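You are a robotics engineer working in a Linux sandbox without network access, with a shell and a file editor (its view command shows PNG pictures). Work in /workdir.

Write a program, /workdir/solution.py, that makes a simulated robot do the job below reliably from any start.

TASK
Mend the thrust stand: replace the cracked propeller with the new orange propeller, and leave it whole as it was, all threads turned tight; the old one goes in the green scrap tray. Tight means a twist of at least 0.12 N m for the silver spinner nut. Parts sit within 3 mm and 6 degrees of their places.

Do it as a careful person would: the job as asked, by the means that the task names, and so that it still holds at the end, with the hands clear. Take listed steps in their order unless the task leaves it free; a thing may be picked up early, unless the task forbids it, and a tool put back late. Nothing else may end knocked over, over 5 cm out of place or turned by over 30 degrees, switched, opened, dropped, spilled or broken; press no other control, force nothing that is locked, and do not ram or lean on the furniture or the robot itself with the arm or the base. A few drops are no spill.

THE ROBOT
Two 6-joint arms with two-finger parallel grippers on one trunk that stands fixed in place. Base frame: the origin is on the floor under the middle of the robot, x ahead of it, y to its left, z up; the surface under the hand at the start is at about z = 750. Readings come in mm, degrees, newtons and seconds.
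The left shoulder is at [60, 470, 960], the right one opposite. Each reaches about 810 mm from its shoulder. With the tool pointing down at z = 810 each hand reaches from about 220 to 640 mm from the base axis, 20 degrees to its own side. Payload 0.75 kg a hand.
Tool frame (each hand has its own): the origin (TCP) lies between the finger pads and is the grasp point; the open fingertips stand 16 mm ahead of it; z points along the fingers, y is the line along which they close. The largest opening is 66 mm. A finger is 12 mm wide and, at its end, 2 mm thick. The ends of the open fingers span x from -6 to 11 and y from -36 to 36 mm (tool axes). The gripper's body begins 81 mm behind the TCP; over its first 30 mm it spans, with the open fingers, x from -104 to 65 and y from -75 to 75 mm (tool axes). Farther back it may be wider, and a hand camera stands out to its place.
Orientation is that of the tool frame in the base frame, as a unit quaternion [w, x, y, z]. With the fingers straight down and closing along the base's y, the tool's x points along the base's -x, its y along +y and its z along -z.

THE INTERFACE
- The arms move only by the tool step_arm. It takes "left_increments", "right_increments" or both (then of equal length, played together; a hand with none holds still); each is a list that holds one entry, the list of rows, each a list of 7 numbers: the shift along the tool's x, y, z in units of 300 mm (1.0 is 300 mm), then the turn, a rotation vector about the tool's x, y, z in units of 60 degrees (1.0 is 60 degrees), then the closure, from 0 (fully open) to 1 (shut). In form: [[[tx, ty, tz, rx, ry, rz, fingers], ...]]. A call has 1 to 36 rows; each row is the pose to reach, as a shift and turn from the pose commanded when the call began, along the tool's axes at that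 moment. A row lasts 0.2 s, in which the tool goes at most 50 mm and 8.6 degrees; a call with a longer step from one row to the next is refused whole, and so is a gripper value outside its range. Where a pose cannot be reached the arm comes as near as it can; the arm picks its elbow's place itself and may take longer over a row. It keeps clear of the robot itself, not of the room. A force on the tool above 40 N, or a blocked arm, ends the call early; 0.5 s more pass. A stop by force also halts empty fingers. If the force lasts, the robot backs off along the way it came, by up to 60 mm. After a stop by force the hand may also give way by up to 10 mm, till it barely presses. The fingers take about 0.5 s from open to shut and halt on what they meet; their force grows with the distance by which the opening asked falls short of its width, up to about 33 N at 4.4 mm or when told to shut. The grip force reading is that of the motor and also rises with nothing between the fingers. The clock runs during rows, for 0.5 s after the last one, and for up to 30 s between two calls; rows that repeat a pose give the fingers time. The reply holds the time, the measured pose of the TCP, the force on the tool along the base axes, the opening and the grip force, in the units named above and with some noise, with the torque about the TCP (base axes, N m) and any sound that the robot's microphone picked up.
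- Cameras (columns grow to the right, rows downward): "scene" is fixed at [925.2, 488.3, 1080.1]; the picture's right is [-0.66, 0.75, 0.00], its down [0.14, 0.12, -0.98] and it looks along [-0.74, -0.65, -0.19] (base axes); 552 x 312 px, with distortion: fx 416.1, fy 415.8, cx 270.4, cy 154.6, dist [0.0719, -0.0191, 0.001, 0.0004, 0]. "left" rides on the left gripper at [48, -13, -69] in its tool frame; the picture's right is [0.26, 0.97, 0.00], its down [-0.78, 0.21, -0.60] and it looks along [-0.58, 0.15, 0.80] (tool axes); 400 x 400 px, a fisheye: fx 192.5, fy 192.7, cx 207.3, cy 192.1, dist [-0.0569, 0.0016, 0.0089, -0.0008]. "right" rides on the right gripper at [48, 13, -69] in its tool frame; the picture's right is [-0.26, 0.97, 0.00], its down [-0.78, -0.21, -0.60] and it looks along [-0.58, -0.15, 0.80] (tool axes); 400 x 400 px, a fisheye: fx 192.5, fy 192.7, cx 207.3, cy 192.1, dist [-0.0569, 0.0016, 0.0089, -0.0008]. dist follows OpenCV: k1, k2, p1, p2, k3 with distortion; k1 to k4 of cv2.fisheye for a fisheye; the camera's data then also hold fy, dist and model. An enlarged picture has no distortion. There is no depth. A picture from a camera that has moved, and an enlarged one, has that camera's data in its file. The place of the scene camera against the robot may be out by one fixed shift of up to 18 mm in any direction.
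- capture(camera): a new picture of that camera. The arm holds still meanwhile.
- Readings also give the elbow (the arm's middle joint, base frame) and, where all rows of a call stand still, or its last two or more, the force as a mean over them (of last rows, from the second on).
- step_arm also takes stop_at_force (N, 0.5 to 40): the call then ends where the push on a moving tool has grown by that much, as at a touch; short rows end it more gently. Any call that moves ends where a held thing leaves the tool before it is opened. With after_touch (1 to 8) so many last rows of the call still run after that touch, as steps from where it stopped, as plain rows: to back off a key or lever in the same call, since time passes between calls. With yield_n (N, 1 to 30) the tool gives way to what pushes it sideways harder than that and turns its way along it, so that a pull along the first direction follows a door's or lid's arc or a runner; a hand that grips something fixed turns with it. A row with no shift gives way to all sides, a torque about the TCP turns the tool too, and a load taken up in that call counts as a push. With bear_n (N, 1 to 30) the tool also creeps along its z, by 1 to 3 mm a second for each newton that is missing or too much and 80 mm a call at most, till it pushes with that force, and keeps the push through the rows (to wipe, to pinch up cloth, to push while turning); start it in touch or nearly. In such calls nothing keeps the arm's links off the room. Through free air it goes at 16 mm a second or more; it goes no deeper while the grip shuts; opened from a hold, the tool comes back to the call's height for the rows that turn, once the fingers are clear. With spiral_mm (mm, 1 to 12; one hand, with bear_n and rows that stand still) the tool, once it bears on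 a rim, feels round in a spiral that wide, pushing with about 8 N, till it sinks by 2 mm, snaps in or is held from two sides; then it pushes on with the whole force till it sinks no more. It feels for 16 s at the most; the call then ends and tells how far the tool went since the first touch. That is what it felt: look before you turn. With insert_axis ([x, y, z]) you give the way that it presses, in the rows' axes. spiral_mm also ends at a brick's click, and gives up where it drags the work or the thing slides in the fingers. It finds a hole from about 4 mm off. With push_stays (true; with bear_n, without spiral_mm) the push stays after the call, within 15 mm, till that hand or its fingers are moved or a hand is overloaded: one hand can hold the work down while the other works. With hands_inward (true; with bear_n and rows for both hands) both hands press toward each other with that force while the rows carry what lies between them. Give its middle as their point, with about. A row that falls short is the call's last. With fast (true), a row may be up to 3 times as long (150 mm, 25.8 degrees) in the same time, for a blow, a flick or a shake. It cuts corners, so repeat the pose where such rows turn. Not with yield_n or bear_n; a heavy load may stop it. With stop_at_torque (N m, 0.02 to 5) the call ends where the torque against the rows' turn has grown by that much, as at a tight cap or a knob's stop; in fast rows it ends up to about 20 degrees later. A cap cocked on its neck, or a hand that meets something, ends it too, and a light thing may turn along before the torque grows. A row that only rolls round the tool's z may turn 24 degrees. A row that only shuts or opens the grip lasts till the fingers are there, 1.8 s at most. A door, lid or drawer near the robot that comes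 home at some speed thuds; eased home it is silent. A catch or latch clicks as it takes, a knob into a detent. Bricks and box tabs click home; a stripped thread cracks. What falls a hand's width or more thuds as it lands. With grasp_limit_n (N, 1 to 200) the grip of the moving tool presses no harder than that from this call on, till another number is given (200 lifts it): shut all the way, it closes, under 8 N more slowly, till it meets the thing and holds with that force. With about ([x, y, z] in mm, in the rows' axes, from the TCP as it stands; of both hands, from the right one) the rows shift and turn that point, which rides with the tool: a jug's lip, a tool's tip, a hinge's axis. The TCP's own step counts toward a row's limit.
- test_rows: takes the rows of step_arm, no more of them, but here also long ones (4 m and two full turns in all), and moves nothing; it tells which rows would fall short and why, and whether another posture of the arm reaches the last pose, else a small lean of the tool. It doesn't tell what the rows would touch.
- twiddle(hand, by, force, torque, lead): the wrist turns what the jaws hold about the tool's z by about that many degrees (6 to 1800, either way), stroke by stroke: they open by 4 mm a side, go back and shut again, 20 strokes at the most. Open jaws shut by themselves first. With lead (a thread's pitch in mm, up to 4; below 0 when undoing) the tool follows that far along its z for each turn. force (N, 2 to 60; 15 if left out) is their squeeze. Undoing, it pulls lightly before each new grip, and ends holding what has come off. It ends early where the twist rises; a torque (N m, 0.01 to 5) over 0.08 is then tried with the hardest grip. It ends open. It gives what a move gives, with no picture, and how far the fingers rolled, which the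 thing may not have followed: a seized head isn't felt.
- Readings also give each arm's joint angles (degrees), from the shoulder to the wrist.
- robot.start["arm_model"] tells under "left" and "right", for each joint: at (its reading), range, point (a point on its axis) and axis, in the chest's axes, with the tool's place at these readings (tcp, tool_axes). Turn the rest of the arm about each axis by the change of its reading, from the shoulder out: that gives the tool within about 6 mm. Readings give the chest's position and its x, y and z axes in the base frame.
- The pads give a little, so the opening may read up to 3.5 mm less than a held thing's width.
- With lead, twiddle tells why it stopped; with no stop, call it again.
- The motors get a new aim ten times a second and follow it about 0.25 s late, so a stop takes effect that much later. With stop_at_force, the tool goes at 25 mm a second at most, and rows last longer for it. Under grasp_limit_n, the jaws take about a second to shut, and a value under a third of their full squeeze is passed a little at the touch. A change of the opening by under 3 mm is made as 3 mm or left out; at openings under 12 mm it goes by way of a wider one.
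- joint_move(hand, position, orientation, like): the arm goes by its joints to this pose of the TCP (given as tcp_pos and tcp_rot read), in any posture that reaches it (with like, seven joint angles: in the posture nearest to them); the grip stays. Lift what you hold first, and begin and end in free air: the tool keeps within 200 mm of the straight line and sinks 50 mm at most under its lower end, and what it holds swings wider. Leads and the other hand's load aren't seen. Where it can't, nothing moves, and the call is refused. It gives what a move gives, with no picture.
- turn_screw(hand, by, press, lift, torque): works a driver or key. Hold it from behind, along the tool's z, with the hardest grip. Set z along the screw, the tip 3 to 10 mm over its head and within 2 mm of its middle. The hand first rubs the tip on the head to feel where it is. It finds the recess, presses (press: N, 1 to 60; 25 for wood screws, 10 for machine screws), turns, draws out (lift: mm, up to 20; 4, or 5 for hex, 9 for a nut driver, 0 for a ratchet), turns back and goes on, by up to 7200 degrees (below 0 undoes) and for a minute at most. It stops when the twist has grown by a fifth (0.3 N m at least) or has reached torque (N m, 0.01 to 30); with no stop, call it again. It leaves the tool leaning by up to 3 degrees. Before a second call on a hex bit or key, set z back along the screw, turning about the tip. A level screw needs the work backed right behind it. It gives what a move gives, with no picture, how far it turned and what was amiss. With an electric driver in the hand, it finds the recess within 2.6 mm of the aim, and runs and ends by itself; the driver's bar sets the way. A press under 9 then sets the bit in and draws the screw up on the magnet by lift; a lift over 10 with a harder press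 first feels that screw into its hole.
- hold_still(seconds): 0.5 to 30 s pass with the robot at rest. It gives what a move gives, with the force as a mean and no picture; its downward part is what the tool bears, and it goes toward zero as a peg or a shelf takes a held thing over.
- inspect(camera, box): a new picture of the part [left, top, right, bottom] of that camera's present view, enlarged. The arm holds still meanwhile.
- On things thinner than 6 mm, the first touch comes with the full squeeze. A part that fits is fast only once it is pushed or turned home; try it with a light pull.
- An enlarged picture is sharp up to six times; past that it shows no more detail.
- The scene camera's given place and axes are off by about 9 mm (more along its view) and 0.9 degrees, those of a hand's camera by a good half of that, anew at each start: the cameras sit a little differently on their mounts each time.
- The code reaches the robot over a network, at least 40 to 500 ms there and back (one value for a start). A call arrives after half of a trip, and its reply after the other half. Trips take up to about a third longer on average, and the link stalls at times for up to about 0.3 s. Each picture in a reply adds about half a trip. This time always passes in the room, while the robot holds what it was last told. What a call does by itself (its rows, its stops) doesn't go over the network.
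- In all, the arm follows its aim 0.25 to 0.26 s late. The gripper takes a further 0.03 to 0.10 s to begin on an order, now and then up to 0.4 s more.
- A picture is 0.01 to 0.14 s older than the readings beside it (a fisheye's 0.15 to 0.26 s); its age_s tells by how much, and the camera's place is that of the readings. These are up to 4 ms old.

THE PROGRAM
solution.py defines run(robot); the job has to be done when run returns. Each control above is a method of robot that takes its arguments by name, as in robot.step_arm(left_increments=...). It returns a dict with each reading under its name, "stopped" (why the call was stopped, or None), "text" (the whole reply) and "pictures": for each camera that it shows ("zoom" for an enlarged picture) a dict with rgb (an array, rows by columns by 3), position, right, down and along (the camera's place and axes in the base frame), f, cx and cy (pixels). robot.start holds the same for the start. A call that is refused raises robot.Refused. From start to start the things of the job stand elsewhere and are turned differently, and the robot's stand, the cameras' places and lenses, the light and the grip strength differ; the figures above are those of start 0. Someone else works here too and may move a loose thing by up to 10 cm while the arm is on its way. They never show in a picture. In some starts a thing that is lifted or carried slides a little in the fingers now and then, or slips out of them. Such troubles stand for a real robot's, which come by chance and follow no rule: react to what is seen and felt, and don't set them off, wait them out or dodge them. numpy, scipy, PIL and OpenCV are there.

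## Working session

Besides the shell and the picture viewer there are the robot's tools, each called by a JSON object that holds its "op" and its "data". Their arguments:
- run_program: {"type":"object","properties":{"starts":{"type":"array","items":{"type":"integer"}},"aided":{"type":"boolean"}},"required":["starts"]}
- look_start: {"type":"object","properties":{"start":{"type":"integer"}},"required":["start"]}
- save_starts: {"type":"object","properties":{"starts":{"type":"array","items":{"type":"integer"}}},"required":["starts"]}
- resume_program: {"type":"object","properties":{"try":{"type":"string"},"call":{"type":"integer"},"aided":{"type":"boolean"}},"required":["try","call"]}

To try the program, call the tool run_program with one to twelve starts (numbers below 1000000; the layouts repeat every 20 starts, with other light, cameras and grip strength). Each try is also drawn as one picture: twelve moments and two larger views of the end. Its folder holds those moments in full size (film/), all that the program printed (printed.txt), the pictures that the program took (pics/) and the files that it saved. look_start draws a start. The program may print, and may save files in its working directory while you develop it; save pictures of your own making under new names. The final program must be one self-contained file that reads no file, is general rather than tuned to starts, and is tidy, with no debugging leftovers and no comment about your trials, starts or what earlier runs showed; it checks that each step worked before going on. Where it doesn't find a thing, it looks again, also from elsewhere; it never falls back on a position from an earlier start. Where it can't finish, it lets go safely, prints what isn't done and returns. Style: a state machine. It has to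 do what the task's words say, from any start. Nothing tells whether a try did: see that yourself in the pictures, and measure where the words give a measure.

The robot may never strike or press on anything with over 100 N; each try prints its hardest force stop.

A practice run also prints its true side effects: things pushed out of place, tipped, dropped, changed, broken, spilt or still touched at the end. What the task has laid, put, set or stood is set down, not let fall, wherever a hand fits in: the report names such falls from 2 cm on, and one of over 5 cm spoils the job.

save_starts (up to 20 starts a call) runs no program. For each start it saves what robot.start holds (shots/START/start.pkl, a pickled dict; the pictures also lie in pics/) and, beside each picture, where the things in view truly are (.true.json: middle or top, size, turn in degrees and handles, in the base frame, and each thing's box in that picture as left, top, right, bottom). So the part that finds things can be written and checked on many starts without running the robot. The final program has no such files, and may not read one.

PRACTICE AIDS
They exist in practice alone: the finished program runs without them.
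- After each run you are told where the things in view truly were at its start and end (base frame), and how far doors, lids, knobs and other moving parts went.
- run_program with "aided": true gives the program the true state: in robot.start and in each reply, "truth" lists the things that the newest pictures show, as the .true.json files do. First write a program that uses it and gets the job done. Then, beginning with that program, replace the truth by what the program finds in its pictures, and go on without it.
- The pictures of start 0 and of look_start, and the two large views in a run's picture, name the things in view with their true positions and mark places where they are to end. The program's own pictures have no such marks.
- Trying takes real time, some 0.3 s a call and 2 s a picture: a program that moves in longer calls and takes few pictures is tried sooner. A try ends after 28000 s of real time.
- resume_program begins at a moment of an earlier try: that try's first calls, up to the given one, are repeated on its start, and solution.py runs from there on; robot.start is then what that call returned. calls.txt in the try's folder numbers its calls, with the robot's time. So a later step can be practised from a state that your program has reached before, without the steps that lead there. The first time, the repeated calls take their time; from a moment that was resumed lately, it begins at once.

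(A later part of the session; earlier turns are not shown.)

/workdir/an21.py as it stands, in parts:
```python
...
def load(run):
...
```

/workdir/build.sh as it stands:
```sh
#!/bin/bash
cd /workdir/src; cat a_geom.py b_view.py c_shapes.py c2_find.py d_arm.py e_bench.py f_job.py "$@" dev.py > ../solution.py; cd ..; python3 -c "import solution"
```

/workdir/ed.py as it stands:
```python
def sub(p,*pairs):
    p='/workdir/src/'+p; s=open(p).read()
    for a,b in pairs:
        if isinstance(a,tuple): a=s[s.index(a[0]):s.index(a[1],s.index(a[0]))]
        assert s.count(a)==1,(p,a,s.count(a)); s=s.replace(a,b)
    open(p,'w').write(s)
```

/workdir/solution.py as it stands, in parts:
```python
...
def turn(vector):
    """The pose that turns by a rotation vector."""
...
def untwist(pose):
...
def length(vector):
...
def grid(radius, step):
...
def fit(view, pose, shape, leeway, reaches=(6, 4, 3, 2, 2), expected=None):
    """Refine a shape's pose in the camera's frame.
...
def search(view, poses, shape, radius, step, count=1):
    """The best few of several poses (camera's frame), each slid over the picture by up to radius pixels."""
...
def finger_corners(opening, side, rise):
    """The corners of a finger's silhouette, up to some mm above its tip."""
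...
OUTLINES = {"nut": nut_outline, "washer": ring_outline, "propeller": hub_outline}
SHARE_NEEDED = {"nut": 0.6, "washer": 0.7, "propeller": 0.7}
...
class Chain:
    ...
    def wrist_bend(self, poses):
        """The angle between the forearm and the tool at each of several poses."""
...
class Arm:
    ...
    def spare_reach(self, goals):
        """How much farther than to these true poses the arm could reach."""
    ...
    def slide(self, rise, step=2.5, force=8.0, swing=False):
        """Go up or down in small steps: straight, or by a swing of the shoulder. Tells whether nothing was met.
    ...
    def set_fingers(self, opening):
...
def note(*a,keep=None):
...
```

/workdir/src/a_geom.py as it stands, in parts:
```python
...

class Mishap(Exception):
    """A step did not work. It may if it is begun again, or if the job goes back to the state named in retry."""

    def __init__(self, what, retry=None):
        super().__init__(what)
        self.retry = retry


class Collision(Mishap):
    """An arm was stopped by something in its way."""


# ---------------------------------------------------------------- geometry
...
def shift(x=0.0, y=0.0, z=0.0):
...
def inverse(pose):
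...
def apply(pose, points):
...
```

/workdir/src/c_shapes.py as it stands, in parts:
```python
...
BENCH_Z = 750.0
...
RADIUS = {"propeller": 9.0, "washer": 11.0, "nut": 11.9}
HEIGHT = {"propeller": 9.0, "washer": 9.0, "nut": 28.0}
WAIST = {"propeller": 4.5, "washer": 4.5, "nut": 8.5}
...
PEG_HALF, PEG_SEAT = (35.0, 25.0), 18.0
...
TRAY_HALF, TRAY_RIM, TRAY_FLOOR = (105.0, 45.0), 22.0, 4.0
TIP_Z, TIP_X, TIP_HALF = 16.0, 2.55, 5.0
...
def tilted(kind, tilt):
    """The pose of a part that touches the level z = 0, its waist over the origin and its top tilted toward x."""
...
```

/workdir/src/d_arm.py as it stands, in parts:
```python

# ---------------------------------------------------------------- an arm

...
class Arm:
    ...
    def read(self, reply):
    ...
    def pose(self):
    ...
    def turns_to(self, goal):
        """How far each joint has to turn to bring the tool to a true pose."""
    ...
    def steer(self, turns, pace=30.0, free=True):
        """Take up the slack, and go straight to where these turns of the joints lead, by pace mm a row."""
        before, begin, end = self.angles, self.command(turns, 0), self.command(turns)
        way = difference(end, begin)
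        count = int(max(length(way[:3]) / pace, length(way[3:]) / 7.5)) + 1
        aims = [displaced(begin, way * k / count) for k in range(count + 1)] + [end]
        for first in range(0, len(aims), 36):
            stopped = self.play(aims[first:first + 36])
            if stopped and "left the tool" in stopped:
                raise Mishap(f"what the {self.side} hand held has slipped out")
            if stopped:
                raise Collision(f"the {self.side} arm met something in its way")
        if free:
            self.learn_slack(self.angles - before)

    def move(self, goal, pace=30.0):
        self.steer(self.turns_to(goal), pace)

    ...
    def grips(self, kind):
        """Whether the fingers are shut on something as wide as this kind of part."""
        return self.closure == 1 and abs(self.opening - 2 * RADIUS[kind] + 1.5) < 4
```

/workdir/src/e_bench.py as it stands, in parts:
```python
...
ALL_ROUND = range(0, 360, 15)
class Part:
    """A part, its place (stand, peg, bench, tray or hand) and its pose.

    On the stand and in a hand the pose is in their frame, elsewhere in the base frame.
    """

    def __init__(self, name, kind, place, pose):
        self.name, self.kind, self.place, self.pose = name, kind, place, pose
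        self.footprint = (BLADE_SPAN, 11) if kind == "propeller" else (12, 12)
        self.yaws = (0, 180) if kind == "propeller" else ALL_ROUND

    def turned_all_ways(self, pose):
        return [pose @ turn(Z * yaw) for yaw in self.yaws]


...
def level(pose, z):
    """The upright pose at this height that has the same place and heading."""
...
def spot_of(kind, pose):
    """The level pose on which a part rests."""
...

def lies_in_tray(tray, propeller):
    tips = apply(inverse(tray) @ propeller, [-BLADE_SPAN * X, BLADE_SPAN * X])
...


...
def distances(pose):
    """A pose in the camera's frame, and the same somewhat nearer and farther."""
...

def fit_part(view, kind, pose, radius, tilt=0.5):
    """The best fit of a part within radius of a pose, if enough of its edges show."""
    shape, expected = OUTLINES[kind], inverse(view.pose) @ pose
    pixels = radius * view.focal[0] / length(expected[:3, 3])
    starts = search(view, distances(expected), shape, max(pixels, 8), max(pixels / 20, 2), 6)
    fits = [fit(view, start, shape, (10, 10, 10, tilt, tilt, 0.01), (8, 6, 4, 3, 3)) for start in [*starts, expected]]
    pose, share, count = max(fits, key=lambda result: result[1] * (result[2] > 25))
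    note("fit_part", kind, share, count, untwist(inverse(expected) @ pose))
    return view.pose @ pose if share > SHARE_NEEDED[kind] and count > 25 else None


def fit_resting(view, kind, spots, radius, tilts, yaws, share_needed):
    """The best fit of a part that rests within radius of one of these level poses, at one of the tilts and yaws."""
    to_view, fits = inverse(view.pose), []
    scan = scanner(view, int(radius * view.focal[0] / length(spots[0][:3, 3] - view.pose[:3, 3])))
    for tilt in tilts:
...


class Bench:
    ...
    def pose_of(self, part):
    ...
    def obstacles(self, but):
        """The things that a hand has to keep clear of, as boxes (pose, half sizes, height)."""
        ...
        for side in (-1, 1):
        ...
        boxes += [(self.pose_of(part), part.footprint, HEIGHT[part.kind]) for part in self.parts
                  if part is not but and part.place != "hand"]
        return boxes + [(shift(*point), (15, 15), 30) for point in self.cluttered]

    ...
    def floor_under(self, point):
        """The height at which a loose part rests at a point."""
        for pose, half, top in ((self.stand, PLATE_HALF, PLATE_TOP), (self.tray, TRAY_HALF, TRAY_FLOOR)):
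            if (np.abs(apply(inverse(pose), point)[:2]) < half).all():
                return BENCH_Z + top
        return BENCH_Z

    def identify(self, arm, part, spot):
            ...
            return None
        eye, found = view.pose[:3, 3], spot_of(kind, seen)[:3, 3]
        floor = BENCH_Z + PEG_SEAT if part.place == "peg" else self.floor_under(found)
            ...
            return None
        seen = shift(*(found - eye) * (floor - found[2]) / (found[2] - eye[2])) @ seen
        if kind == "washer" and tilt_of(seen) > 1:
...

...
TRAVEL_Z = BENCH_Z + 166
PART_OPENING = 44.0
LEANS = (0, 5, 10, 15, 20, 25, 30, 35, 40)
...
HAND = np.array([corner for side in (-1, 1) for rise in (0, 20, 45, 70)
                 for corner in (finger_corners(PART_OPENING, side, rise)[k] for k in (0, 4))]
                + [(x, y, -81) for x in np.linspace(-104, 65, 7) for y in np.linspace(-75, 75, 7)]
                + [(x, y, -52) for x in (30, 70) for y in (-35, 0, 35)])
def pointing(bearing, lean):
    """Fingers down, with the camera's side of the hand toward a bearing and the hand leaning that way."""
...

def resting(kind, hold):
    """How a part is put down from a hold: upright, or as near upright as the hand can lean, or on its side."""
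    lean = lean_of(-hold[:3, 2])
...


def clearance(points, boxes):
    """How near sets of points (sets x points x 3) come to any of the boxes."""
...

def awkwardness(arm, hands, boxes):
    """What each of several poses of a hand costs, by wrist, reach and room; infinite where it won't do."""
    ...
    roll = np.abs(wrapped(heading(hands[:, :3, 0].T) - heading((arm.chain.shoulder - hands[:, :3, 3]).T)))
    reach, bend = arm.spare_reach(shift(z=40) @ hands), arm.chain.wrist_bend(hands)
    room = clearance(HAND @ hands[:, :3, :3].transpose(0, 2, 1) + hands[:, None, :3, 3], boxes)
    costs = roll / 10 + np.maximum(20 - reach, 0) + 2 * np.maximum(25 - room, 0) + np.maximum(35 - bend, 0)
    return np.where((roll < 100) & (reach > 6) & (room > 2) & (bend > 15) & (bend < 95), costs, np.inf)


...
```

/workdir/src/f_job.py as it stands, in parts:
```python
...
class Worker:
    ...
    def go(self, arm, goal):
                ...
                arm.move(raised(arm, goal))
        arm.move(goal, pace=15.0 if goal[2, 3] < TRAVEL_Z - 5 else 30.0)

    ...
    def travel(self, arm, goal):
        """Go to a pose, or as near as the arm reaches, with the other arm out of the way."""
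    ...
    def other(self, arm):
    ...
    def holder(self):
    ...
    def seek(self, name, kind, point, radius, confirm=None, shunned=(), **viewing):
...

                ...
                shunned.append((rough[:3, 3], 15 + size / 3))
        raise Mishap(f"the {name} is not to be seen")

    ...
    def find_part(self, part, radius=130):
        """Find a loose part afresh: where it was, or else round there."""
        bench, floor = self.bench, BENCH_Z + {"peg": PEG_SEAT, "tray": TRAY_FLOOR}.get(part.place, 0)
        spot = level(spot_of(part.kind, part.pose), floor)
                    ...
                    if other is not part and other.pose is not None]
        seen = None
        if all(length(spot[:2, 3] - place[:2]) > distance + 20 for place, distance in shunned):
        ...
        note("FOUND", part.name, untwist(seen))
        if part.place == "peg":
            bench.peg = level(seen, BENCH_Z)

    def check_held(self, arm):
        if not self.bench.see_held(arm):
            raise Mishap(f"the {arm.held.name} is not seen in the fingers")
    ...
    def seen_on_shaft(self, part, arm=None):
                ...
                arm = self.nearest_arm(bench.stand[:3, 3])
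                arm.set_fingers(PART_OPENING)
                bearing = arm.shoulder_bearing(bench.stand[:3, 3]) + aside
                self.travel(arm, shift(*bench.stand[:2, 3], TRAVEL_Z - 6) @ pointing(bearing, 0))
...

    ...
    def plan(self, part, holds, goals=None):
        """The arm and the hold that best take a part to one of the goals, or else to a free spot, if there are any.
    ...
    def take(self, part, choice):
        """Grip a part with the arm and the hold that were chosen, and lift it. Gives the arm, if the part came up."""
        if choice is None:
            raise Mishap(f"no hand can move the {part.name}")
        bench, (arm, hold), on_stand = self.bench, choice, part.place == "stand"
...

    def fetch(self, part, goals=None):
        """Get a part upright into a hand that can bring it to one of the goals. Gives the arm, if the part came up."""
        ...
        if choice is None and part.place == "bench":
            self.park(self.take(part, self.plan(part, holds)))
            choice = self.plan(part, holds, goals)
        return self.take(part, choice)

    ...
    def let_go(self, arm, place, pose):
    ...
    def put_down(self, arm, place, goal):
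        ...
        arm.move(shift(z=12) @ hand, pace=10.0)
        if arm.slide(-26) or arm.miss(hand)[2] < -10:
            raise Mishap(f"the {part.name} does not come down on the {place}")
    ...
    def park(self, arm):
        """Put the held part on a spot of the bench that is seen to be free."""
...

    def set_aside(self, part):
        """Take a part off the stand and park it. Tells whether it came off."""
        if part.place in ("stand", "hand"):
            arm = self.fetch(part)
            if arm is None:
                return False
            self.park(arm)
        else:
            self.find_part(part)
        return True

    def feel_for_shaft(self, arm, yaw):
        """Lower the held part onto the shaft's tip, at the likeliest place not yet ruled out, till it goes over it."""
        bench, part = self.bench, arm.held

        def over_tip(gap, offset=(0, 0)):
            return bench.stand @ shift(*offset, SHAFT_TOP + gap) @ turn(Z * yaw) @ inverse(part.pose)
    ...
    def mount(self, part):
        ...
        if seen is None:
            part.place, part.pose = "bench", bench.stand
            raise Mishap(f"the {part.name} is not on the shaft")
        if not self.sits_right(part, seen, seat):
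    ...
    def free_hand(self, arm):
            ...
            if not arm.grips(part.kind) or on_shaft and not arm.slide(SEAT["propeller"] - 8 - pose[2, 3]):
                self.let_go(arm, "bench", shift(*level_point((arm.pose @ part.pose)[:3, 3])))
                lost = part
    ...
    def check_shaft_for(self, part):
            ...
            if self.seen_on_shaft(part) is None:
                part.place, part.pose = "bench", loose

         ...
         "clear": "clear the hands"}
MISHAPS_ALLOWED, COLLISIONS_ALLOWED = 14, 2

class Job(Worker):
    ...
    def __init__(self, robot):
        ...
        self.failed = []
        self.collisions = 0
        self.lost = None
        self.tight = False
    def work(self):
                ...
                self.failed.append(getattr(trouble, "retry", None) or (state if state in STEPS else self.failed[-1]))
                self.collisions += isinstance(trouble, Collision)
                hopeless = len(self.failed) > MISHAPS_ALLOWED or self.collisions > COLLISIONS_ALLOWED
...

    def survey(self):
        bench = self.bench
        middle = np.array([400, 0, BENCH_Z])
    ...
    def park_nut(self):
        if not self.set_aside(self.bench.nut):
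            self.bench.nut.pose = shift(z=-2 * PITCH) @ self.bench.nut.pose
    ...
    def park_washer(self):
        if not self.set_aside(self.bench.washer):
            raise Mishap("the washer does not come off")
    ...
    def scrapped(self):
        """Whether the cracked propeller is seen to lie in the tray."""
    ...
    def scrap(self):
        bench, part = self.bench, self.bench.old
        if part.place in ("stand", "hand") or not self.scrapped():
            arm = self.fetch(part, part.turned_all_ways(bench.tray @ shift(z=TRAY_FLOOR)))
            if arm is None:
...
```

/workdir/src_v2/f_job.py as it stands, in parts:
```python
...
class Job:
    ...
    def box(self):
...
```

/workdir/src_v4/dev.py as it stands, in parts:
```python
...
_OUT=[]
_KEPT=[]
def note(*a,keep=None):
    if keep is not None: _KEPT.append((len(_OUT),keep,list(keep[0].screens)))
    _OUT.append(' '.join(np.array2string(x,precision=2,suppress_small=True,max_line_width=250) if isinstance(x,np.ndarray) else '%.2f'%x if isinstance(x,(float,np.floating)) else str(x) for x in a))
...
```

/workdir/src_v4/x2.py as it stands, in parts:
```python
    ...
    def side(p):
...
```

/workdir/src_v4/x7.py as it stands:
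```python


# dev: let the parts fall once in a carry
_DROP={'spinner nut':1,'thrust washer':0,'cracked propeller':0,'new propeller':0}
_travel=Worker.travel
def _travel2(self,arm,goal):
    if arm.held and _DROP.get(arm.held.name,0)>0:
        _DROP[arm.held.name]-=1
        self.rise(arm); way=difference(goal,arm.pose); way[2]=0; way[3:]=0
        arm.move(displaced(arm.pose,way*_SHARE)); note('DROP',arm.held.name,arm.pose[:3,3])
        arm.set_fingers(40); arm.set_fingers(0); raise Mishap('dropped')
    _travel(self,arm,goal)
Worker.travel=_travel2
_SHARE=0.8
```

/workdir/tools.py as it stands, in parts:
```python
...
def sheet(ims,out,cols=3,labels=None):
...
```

```bash
cd /workdir && rm -f runs/026_start3/log.pkl runs/025_start1/log.pkl && cat > tmp/e4.py <<'EOF'
import sys; sys.path.insert(0,'/workdir')
from ed import sub
sub('a_geom.py',(('class Mishap','# ------'),'''class Mishap(Exception):
    """A step did not work. It may if it is begun again, or if the job goes back to the state named in retry.

    weight tells how much of the job's patience it uses up.
    """

    def __init__(self, what, retry=None, weight=1):
        super().__init__(what)
        self.retry, self.weight = retry, weight


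'''))
sub('d_arm.py',('raise Collision(f"the {self.side} arm met something in its way")','raise Mishap(f"the {self.side} arm met something in its way", weight=7)'),
('''        return self.closure == 1 and abs(self.opening - 2 * RADIUS[kind] + 1.5) < 4''','''        return self.closure == 1 and 2 * RADIUS[kind] - 5.5 < self.opening < max(2 * RADIUS[kind], HEIGHT[kind]) + 2.5'''))
sub('e_bench.py',('(stand, peg, bench, tray or hand)','(stand, peg, bench, tray, hand or lost)'),
('if part is not but and part.place != "hand"]','if part is not but and part.place not in ("hand", "lost")]'),
('''def resting(kind, hold):
    """How a part is put down from a hold: upright, or as near upright as the hand can lean, or on its side."""''',
'''def low_hold(kind, tilt, bearing):
    """A hold from above that reaches so far down that the fingers may close on a tilted part from any side."""
    middle = (HEIGHT[kind] / 2 - WAIST[kind]) * np.sin(np.radians(tilt))
    return inverse(tilted(kind, tilt)) @ shift(middle, 0, 3.5) @ pointing(bearing, 0) @ shift(-TIP_X, 0, -TIP_Z)


def resting(kind, hold):
    """How a part is put down from a hold: upright, or as near upright as the hand can lean, or on its side."""'''))
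sub('f_job.py',
('''        arm.move(goal, pace=15.0 if goal[2, 3] < TRAVEL_Z - 5 else 30.0)''','''        arm.move(goal, pace=15.0 if goal[2, 3] < TRAVEL_Z - 5 else None)'''),
('raise Mishap(f"the {name} is not to be seen")','raise Mishap(f"the {name} is not to be seen", weight=5)'),
('raise Mishap(f"no hand can move the {part.name}")','raise Mishap(f"no hand can move the {part.name}", weight=4)'),
(('        bench, floor = self.bench, BENCH_Z + {"peg"','        seen = None'),'''        bench, spot = self.bench, spot_of(part.kind, part.pose)
        spot = level(spot, BENCH_Z + PEG_SEAT if part.place == "peg" else bench.floor_under(spot[:3, 3]))
        shunned = [(bench.stand[:3, 3], 100 if part is bench.new and bench.old.place == "stand" else 28)]
        shunned += [(bench.pose_of(other)[:3, 3], 50 if part.kind == other.kind else 15) for other in bench.parts
                    if other is not part and other.place != "lost"]
'''),
('''        if part.place == "peg":
            bench.peg = level(seen, BENCH_Z)
''','''        if part.place == "peg":
            bench.peg = level(seen, BENCH_Z)
        elif part.place == "lost":
            part.place = "bench"
'''),
('''            self.park(self.take(part, self.plan(part, holds)))
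        raise Mishap(f"the {part.name} does not come to stand")''','''            holds.append([low_hold(part.kind, tilt, bearing) for bearing in ALL_ROUND])
            self.park(self.take(part, self.plan(part, holds)))
        raise Mishap(f"the {part.name} does not come to stand")'''),
(('    def set_aside(self','    def feel_for_shaft'),'''    def set_aside(self, part):
        """Take a part and park it. Tells whether it came up."""
        arm = self.fetch(part)
        if arm:
            self.park(arm)
        return arm is not None

    def take_off(self, part):
        """Take a part off the stand and park it. If it has fallen, it may lie till it is needed or in the way."""
        if part.place in ("stand", "hand"):
            return self.set_aside(part)
        with suppress(Mishap):
            self.find_part(part)
        return True

'''),
('part.place, part.pose = "bench", bench.stand\n','part.place, part.pose = "lost", bench.stand\n'),
('self.let_go(arm, "bench", shift(*level_point','self.let_go(arm, "lost", shift(*level_point'),
('part.place, part.pose = "bench", loose','part.place, part.pose = "lost", loose'),
('if not self.set_aside(self.bench.nut):','if not self.take_off(self.bench.nut):'),
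('if not self.set_aside(self.bench.washer):','if not self.take_off(self.bench.washer):'),
('''        if part.place in ("stand", "hand") or not self.scrapped():
''','''        for other in (bench.nut, bench.washer):
            if other.place == "bench" and within(bench.tray, TRAY_HALF, other.pose[:3, 3]):
                self.set_aside(other)
        if part.place in ("stand", "hand") or not self.scrapped():
'''),
('MISHAPS_ALLOWED, COLLISIONS_ALLOWED = 14, 2','PATIENCE = 20'),
('        self.collisions = 0\n','        self.patience = PATIENCE\n'),
(('                self.collisions +=','\n    def survey'),'''                self.patience -= getattr(trouble, "weight", 1)
                state = "recover" if self.patience > 0 else "give_up"
'''))
sub('d_arm.py',('''    def move(self, goal, pace=30.0):
        self.steer(self.turns_to(goal), pace)''','''    def move(self, goal, pace=None):
        self.steer(self.turns_to(goal), pace or (18.0 if self.held else 30.0))'''))
sub('e_bench.py',('''def lies_in_tray(''','''def within(pose, half, point):
    """Whether a point lies over a level box."""
    return (np.abs(apply(inverse(pose), point)[:2]) < half).all()


def lies_in_tray('''),
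('''            if (np.abs(apply(inverse(pose), point)[:2]) < half).all():
                return BENCH_Z + top''','''            if within(pose, half, point):
                return BENCH_Z + top'''))
sub('dev.py',('if keep is not None: _KEPT','if keep is not None and _KEEP: _KEPT'),('_KEPT=[]','_KEPT=[]; _KEEP=False'))
EOF
python3 tmp/e4.py; grep -n "pose is not None\|\.pose = None\|\"bench\"" src/[e-f]*.py | cut -c1-170; sed -i "s/^_SHARE=.*/_SHARE=0.6; _TILT=3/; s/^_DROP=.*/_DROP={'spinner nut':[1],'thrust washer':[1],'cracked propeller':[1],'new propeller':[1]}/" src/x7.py; ./build.sh x7.py
```

```text
src/f_job.py:125:            part.place = "bench"
src/f_job.py:240:        if choice is None and part.place == "bench":
src/f_job.py:263:        arm.held, part.place, part.pose = None, place, pose
src/f_job.py:291:                return self.put_down(arm, "bench", goal)
src/f_job.py:554:            if other.place == "bench" and within(bench.tray, TRAY_HALF, other.pose[:3, 3]):
```

```bash
cd /workdir && python3 - <<'EOF'
from ed import sub
sub('f_job.py',('''            if other.place == "bench" and within(bench.tray''','''            if not self.holder() and other.place == "bench" and within(bench.tray'''))
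EOF
./build.sh x7.py
```

```text
(no output)
```

{"op": "run_program", "data": {"starts": [9,10,11], "aided": true}}

```text
start 9: the program ran to its end; ended at 894 s after 714 calls; force stops 0; side effects: ts old was dropped, not set down; picture: runs/027_start9/film.png
truly, at the start (base frame, mm): new orange propeller middle [389.0, 109.0, 772.0], turned 17.0 degrees; blue thrust washer middle [375.0, -20.0, 848.0], turned -90.0 degrees; silver spinner nut middle [375.0, -20.0, 867.0], turned -90.0 degrees; cracked propeller middle [375.0, -20.0, 839.0], turned -90.0 degrees; green scrap tray top [454.0, -200.0, 754.0], turned -114.0 degrees; propeller peg middle [389.0, 109.0, 763.0], turned -73.0 degrees; thrust stand middle [375.0, -20.0, 806.0], turned -90.0 degrees; green scrap tray middle [454.0, -200.0, 761.0], turned -114.0 degrees; roll stick middle [345.0, 352.0, 816.0], turned to -0.0 degrees (shut -25.0, open 25.0); red propeller nut middle [636.0, -230.0, 947.0], turned -90.0 degrees; motor bell middle [636.0, -230.0, 925.0], turned to 0.0 degrees (shut 0.0, open 360.0); transmitter power button middle [345.0, 400.0, 792.0], slid to -0.0 (shut 0.0, open 2.0); radio transmitter middle [368.0, 400.0, 771.0], turned -90.0 degrees; throttle stick middle [333.0, 448.0, 813.0], turned to -25.0 degrees (shut -25.0, open 25.0); long-nose pliers middle [645.0, -255.0, 759.0], turned -85.0 degrees; pliers handle middle [662.0, -239.0, 759.0], turned to -0.0 degrees (shut 0.0, open 35.0)
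truly, at the end (base frame, mm): new orange propeller middle [389.0, 109.0, 772.0], turned 17.0 degrees; blue thrust washer middle [307.0, -80.0, 754.0], turned -122.0 degrees; silver spinner nut middle [453.0, -67.0, 764.0], turned 97.0 degrees; cracked propeller middle [439.0, -113.0, 767.0], turned -133.0 degrees; green scrap tray top [454.0, -200.0, 754.0], turned -114.0 degrees; radio transmitter middle [368.0, 400.0, 771.0], turned -90.0 degrees; green scrap tray middle [454.0, -200.0, 761.0], turned -114.0 degrees; propeller peg middle [389.0, 109.0, 763.0], turned -73.0 degrees; red propeller nut middle [636.0, -230.0, 947.0], turned -90.0 degrees; motor bell middle [636.0, -230.0, 925.0], turned to 0.0 degrees (shut 0.0, open 360.0); bench scale middle [600.0, 470.0, 761.0], turned -90.0 degrees; red propeller nut middle [636.0, -570.0, 947.0], turned -90.0 degrees; motor bell middle [636.0, -570.0, 925.0], turned to 0.0 degrees (shut 0.0, open 360.0); scale pan middle [624.0, 470.0, 778.0], slid to 0.1 (shut -1.0, open 4.0); spare radio receiver middle [620.0, -544.0, 763.0], turned -63.0 degrees; thrust stand middle [375.0, -20.0, 806.0], turned -90.0 degrees
truly, parts that move: roll stick turns from -25 (shut) to 25 (open) degrees: -0 at the start, -0 to -0 on the way, -0 at the end; motor bell turns from 0 (shut) to 360 (open) degrees: 0 at the start, 0 to 0 on the way, 0 at the end; transmitter power button slides from 0 (shut) to 2 (open) mm: -0 at the start, -0 to -0 on the way, -0 at the end; throttle stick turns from -25 (shut) to 25 (open) degrees: -25 at the start, -25 to -25 on the way, -25 at the end; pliers handle turns from 0 (shut) to 35 (open) degrees: -0 at the start, -0 to -0 on the way, -0 at the end; motor bell turns from 0 (shut) to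 360 (open) degrees: 0 at the start, 0 to 0 on the way, 0 at the end; motor bell turns from 0 (shut) to 360 (open) degrees: 0 at the start, 0 to 0 on the way, 0 at the end; arming switch turns from -25 (shut) to 25 (open) degrees: -25 at the start, -25 to -25 on the way, -25 at the end
park_nut: dropped
park_washer: dropped
scrap: dropped
scrap: the cracked propeller is not where it was
scrap: the cracked propeller is not where it was
scrap: the cracked propeller is not where it was
scrap: the cracked propeller is not where it was
scrap: the cracked propeller is not where it was
scrap: the cracked propeller is not where it was
scrap: the cracked propeller is not where it was
scrap: the cracked propeller is not where it was
scrap: the cracked propeller is not where it was
scrap: the cracked propeller is not where it was
scrap: the cracked propeller is not where it was
scrap: the cracked propeller is not where it was
scrap: the cracked propeller is not where it was
scrap: the cracked propeller is not where it was
scrap: the cracked propeller is not where it was
scrap: the cracked propeller is not where it was
scrap: the cracked propeller is not where it was
Not done: lay the cracked propeller in the tray; fit the new propeller; fit the washer; fit the nut; turn the nut tight; check the finished work

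start 10: the program ran to its end; ended at 546 s after 388 calls; force stops 0; side effects: ts old was dropped, not set down; picture: runs/027_start10/film.png
truly, at the start (base frame, mm): new orange propeller middle [404.0, 230.0, 772.0], turned 19.0 degrees; blue thrust washer middle [325.0, 80.0, 848.0], turned -90.0 degrees; silver spinner nut middle [325.0, 80.0, 867.0], turned -90.0 degrees; cracked propeller middle [325.0, 80.0, 839.0], turned -90.0 degrees; green scrap tray top [323.0, -115.0, 754.0], turned -60.0 degrees; green scrap tray middle [323.0, -115.0, 761.0], turned -60.0 degrees; red propeller nut middle [586.0, -130.0, 947.0], turned -90.0 degrees; motor bell middle [586.0, -130.0, 925.0], turned to 0.0 degrees (shut 0.0, open 360.0); propeller peg middle [404.0, 230.0, 763.0], turned -71.0 degrees; thrust stand middle [325.0, 80.0, 806.0], turned -90.0 degrees; roll stick middle [295.0, 452.0, 816.0], turned to -0.0 degrees (shut -25.0, open 25.0); transmitter power button middle [295.0, 500.0, 792.0], slid to -0.0 (shut 0.0, open 2.0); long-nose pliers middle [595.0, -155.0, 759.0], turned -85.0 degrees; radio transmitter middle [318.0, 500.0, 771.0], turned -90.0 degrees; tare button middle [482.0, 525.0, 772.0], slid to -0.0 (shut 0.0, open 2.0); pliers handle middle [612.0, -139.0, 759.0], turned to -0.0 degrees (shut 0.0, open 35.0)
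truly, at the end (base frame, mm): new orange propeller middle [404.0, 230.0, 772.0], turned 19.0 degrees; blue thrust washer middle [400.0, 129.0, 754.0], turned -49.0 degrees; silver spinner nut middle [402.0, 100.0, 764.0], turned 149.0 degrees; cracked propeller middle [349.0, -16.0, 754.0], turned -176.0 degrees; green scrap tray top [323.0, -115.0, 754.0], turned -60.0 degrees; roll stick middle [295.0, 452.0, 816.0], turned to -0.0 degrees (shut -25.0, open 25.0); throttle stick middle [283.0, 548.0, 813.0], turned to -25.0 degrees (shut -25.0, open 25.0); radio transmitter middle [318.0, 500.0, 771.0], turned -90.0 degrees; propeller peg middle [404.0, 230.0, 763.0], turned -71.0 degrees; red propeller nut middle [586.0, -470.0, 947.0], turned -90.0 degrees; motor bell middle [586.0, -470.0, 925.0], turned to 0.0 degrees (shut 0.0, open 360.0); green scrap tray middle [323.0, -115.0, 761.0], turned -60.0 degrees; spare radio receiver middle [570.0, -444.0, 763.0], turned -63.0 degrees; thrust stand middle [325.0, 80.0, 806.0], turned -90.0 degrees; five-wire signal lead middle [557.0, -506.0, 757.0], turned -90.0 degrees; bench scale middle [550.0, 570.0, 761.0], turned -90.0 degrees
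truly, parts that move: motor bell turns from 0 (shut) to 360 (open) degrees: 0 at the start, 0 to 0 on the way, 0 at the end; roll stick turns from -25 (shut) to 25 (open) degrees: -0 at the start, -0 to -0 on the way, -0 at the end; transmitter power button slides from 0 (shut) to 2 (open) mm: -0 at the start, -0 to -0 on the way, -0 at the end; tare button slides from 0 (shut) to 2 (open) mm: -0 at the start, -0 to -0 on the way, -0 at the end; pliers handle turns from 0 (shut) to 35 (open) degrees: -0 at the start, -0 to -0 on the way, -0 at the end; throttle stick turns from -25 (shut) to 25 (open) degrees: -25 at the start, -25 to -25 on the way, -25 at the end; motor bell turns from 0 (shut) to 360 (open) degrees: 0 at the start, 0 to 0 on the way, 0 at the end; motor bell turns from 0 (shut) to 360 (open) degrees: 0 at the start, 0 to 0 on the way, 0 at the end
park_nut: dropped
park_washer: dropped
scrap: dropped
scrap: no hand can move the cracked propeller
scrap: no hand can move the cracked propeller
scrap: no hand can move the cracked propeller
scrap: no hand can move the cracked propeller
scrap: no hand can move the cracked propeller
Not done: lay the cracked propeller in the tray; fit the new propeller; fit the washer; fit the nut; turn the nut tight; check the finished work

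start 11: the program ran to its end; ended at 1121 s after 765 calls; force stops 0; side effects: ts old was dropped, not set down; picture: runs/027_start11/film.png
truly, at the start (base frame, mm): new orange propeller middle [321.0, 109.0, 772.0], turned 5.0 degrees; blue thrust washer middle [375.0, -20.0, 848.0], turned -90.0 degrees; silver spinner nut middle [375.0, -20.0, 867.0], turned -90.0 degrees; cracked propeller middle [375.0, -20.0, 839.0], turned -90.0 degrees; green scrap tray top [439.0, -200.0, 754.0], turned -97.0 degrees; propeller peg middle [321.0, 109.0, 763.0], turned -85.0 degrees; red propeller nut middle [636.0, -230.0, 947.0], turned -90.0 degrees; motor bell middle [636.0, -230.0, 925.0], turned to 0.0 degrees (shut 0.0, open 360.0); thrust stand middle [375.0, -20.0, 806.0], turned -90.0 degrees; green scrap tray middle [439.0, -200.0, 761.0], turned -97.0 degrees; roll stick middle [345.0, 352.0, 816.0], turned to -0.0 degrees (shut -25.0, open 25.0); transmitter power button middle [345.0, 400.0, 792.0], slid to -0.0 (shut 0.0, open 2.0); radio transmitter middle [368.0, 400.0, 771.0], turned -90.0 degrees; throttle stick middle [333.0, 448.0, 813.0], turned to -25.0 degrees (shut -25.0, open 25.0); long-nose pliers middle [645.0, -255.0, 759.0], turned -85.0 degrees; arming switch middle [400.0, 468.0, 806.0], turned to -25.0 degrees (shut -25.0, open 25.0)
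truly, at the end (base frame, mm): new orange propeller middle [321.0, 109.0, 772.0], turned 5.0 degrees; blue thrust washer middle [469.0, 49.0, 754.0], turned -145.0 degrees; silver spinner nut middle [455.0, -66.0, 764.0], turned 120.0 degrees; cracked propeller middle [421.0, -118.0, 765.0], turned -143.0 degrees; green scrap tray top [439.0, -200.0, 754.0], turned -97.0 degrees; roll stick middle [345.0, 352.0, 816.0], turned to -0.0 degrees (shut -25.0, open 25.0); throttle stick middle [333.0, 448.0, 813.0], turned to -25.0 degrees (shut -25.0, open 25.0); radio transmitter middle [368.0, 400.0, 771.0], turned -90.0 degrees; green scrap tray middle [439.0, -200.0, 761.0], turned -97.0 degrees; propeller peg middle [321.0, 109.0, 763.0], turned -85.0 degrees; red propeller nut middle [636.0, -230.0, 947.0], turned -90.0 degrees; motor bell middle [636.0, -230.0, 925.0], turned to 0.0 degrees (shut 0.0, open 360.0); bench scale middle [600.0, 470.0, 761.0], turned -90.0 degrees; scale pan middle [624.0, 470.0, 778.0], slid to 0.1 (shut -1.0, open 4.0); motor bell middle [636.0, -570.0, 925.0], turned to 0.0 degrees (shut 0.0, open 360.0); spare radio receiver middle [620.0, -544.0, 763.0], turned -63.0 degrees
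truly, parts that move: motor bell turns from 0 (shut) to 360 (open) degrees: 0 at the start, 0 to 0 on the way, 0 at the end; roll stick turns from -25 (shut) to 25 (open) degrees: -0 at the start, -0 to -0 on the way, -0 at the end; transmitter power button slides from 0 (shut) to 2 (open) mm: -0 at the start, -0 to -0 on the way, -0 at the end; throttle stick turns from -25 (shut) to 25 (open) degrees: -25 at the start, -25 to -25 on the way, -25 at the end; arming switch turns from -25 (shut) to 25 (open) degrees: -25 at the start, -25 to -25 on the way, -25 at the end; scale pan slides from -1 (shut) to 4 (open) mm: 0.1 at the start, 0.1 to 0.1 on the way, 0.1 at the end; motor bell turns from 0 (shut) to 360 (open) degrees: 0 at the start, 0 to 0 on the way, 0 at the end; motor bell turns from 0 (shut) to 360 (open) degrees: 0 at the start, 0 to 0 on the way, 0 at the end
park_nut: dropped
park_washer: dropped
scrap: dropped
scrap: the cracked propeller is not where it was
scrap: the cracked propeller is not where it was
scrap: the cracked propeller is not where it was
scrap: the cracked propeller is not where it was
scrap: the cracked propeller is not where it was
scrap: the cracked propeller is not where it was
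scrap: the cracked propeller is not where it was
scrap: the cracked propeller is not where it was
scrap: the cracked propeller is not where it was
scrap: the cracked propeller is not where it was
scrap: the cracked propeller is not where it was
scrap: the cracked propeller is not where it was
scrap: the cracked propeller is not where it was
scrap: the cracked propeller is not where it was
scrap: the cracked propeller is not where it was
scrap: the cracked propeller is not where it was
scrap: the cracked propeller is not where it was
Not done: lay the cracked propeller in the tray; fit the new propeller; fit the washer; fit the nut; turn the nut tight; check the finished work
```

```bash
cd /workdir; for s in 9 10 11; do echo "== $s"; sed -n '/DROP cracked/,$p' runs/027_start$s/notes.txt | grep "T#\|FOUND\|PLAN\|fit_part\|MISHAP\|^match prop" | head -11 | cut -c1-150; done; cat > an34.py <<'EOF'
from tools import *
ims=[];lab=[]
for run in ['027_start9','027_start10','027_start11']:
    st,calls=pickle.load(open(f'runs/{run}/log.pkl','rb'))
    pics=[(i,list(rep['pictures'].values())[0]) for i,(m,k,rep) in enumerate(calls) if m in('capture','inspect')]
    L=open(f'runs/{run}/notes.txt').read().split('\n'); k=[i for i,l in enumerate(L) if l.startswith('MISHAP scrap')][1]
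    ids=[int(l.split()[0][1:]) for l in L[:k] if l.startswith('    #')][-4:]
    for i,p in pics:
        if i+1 in ids: ims.append(cv2.resize(p['rgb'],(300,300),interpolation=cv2.INTER_AREA)); lab.append(f'{run[-2:]} #{i+1}')
sheet(ims,'tmp/o.png',4,lab)
EOF
python3 an34.py
```

```text
== 9
    T#231 old:(436, -118, 768, -131, 18)
    T#232 old:(437, -115, 767, -132, 18)
MISHAP scrap dropped
    T#233 old:(439, -113, 767, -133, 18)
fit_part propeller 0.45 36 [ 7.94 11.89  8.15  0.06 -0.01  0.  ]
match propeller [ 439.59 -114.5   754.      0.      0.     45.  ] 0.78
match propeller [ 439.59 -117.5   754.      0.      0.     45.  ] 0.82
fit_part propeller 0.75 61 [ 1.91  0.6  -0.2  -0.21  0.15 -0.  ]
FOUND cracked propeller [ 440.84 -115.5   750.      0.      0.     46.08]
fit_part propeller 0.73 60 [-0.15 -0.15  3.62 -0.27  0.11 -0.  ]
FOUND cracked propeller [ 441.15 -115.48  750.      0.      0.     45.89]
== 10
    T#255 old:(349, -16, 754, -176, 0)
MISHAP scrap dropped
fit_part propeller 0.25 21 [-19.64   5.24 -45.11   0.08   0.02   0.  ]
match propeller [343.96 -20.62 754.     0.     0.     6.  ] 0.81
match propeller [349.96 -17.62 754.     0.     0.     6.  ] 0.81
fit_part propeller 0.87 69 [-2.74  0.41 -3.54  0.18  0.03  0.  ]
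FOUND cracked propeller [347.23 -17.46 750.     0.     0.     6.57]
fit_part propeller 0.90 71 [ 0.1  -0.23  0.45  0.29 -0.01  0.  ]
FOUND cracked propeller [347.38 -17.64 750.     0.     0.     6.41]
PLAN cracked propeller inf None
PLAN cracked propeller inf None
== 11
    T#226 old:(421, -118, 765, -143, 12)
MISHAP scrap dropped
fit_part propeller 0.39 31 [-12.62   1.28 -41.98   0.01   0.01   0.  ]
match propeller [ 417.66 -119.03  750.      0.      0.     36.  ] 0.81
match propeller [ 420.66 -119.03  750.      0.      0.     39.  ] 0.84
fit_part propeller 0.91 75 [-0.99  0.05  6.21 -0.16 -0.09 -0.  ]
FOUND cracked propeller [ 420.39 -119.2   750.      0.      0.     37.8 ]
fit_part propeller 0.91 73 [-1.13 -0.34  6.22 -0.09 -0.13 -0.  ]
FOUND cracked propeller [ 420.15 -119.74  750.      0.      0.     37.62]
PLAN cracked propeller 79.70 ('right', 0, 180)
fit_part propeller 0.49 42 [ 0.08  1.56  7.71  0.17  0.1  -0.  ]
```

View /workdir/tmp/o.png

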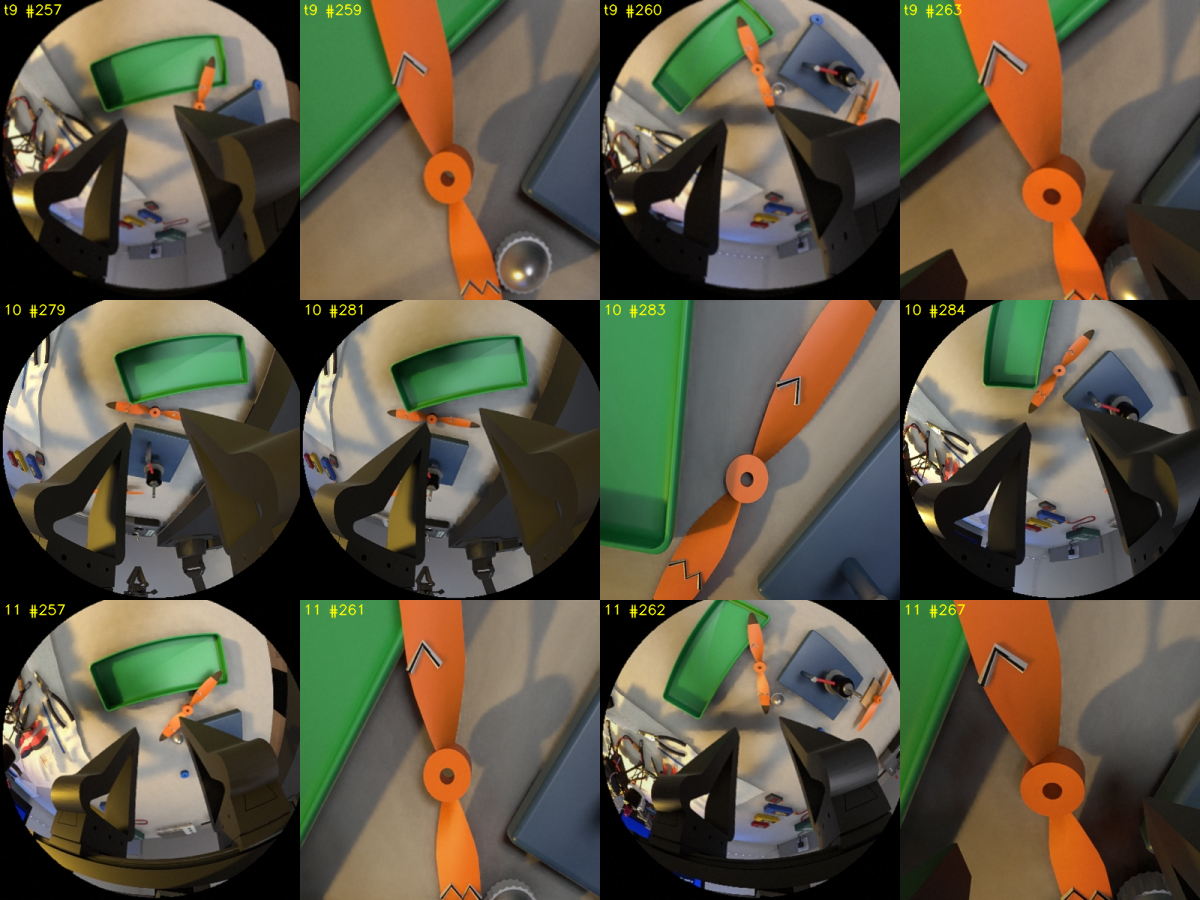

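```bash
cd /workdir && cat > tmp/e5.py <<'EOF'
import sys; sys.path.insert(0,'/workdir')
from ed import sub
sub('e_bench.py',(('def fit_part(view','def fit_resting'),'''def fit_part(view, kind, pose, radius, tilt=0.5):
    """The best fit of a part within radius of a pose, if enough of its edges show. A propeller may lean."""
    shape, expected = OUTLINES[kind], inverse(view.pose) @ pose
    pixels = radius * view.focal[0] / length(expected[:3, 3])
    poses = [near @ turn((*lean, 0)) for near in distances(expected) for lean in grid(tilt * 1.5, 8.0)]
    starts = search(view, poses, shape, max(pixels, 8), max(pixels / 20, 2), 6)
    fits = [fit(view, start, shape, (10, 10, 10, tilt, tilt, 0.01), (8, 6, 4, 3, 3)) for start in [*starts, expected]]
    seen, share, count = max(fits, key=lambda result: result[1] * (result[2] > 25))
    note("fit_part", kind, tilt, share, count, untwist(inverse(expected) @ seen))
    if share > SHARE_NEEDED[kind] and count > 25:
        return view.pose @ seen
    return fit_part(view, kind, pose, radius, 12) if kind == "propeller" and tilt < 12 else None


'''),
('''        seen = shift(*(found - eye)''','''        seen = shift(*(found - eye)'''),
('eye, found = view.pose[:3, 3], spot_of(kind, seen)[:3, 3]','eye, found = view.pose[:3, 3], (seen if kind == "propeller" else spot_of(kind, seen))[:3, 3]'),
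('PART_OPENING = 44.0','PART_OPENING, TIGHT_OPENING = 44.0, 33.0'),
('finger_corners(PART_OPENING, side, rise)','finger_corners(TIGHT_OPENING, side, rise)'),
('''def awkwardness(arm, hands, boxes):''','''def room_for(hands, boxes):
    """How near a hand with its fingers at the tight opening comes to any of the boxes, at each of several poses."""
    return clearance(HAND @ hands[:, :3, :3].transpose(0, 2, 1) + hands[:, None, :3, 3], boxes)


def awkwardness(arm, hands, boxes):'''),
('''    reach, bend = arm.spare_reach(shift(z=40) @ hands), arm.chain.wrist_bend(hands)
    room = clearance(HAND @ hands[:, :3, :3].transpose(0, 2, 1) + hands[:, None, :3, 3], boxes)
''','''    reach, bend, room = arm.spare_reach(shift(z=40) @ hands), arm.chain.wrist_bend(hands), room_for(hands, boxes)
'''),
('2 * np.maximum(25 - room, 0)','2 * np.maximum(28 - room, 0)'),
('(room > 2)','(room > 1)'))
sub('f_job.py',
('''        arm.set_fingers(PART_OPENING)
        self.travel(arm, shift(z=45) @ bench.pose_of(part) @ hold)''','''        tight = room_for(np.array([bench.pose_of(part) @ hold]), bench.obstacles(part))[0] < 10
        arm.set_fingers(TIGHT_OPENING if tight and not on_stand else PART_OPENING)
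        self.travel(arm, shift(z=45) @ bench.pose_of(part) @ hold)'''),
('if arm.slide(-26) or','if arm.slide(-36) or'),
('if part.place in ("stand", "hand") or not self.scrapped():','if part.place != "tray" or not self.scrapped():'))
EOF
python3 tmp/e5.py; ./build.sh x7.py; python3 - <<'EOF'
import sys; sys.path.insert(0,'/workdir')
from solution import *
print(grid(.75,8.),grid(1.5*1.5,8.),len(grid(18,8.)))
EOF
```

```text
[[-0. -0.]] [[-0. -0.]] 25
```

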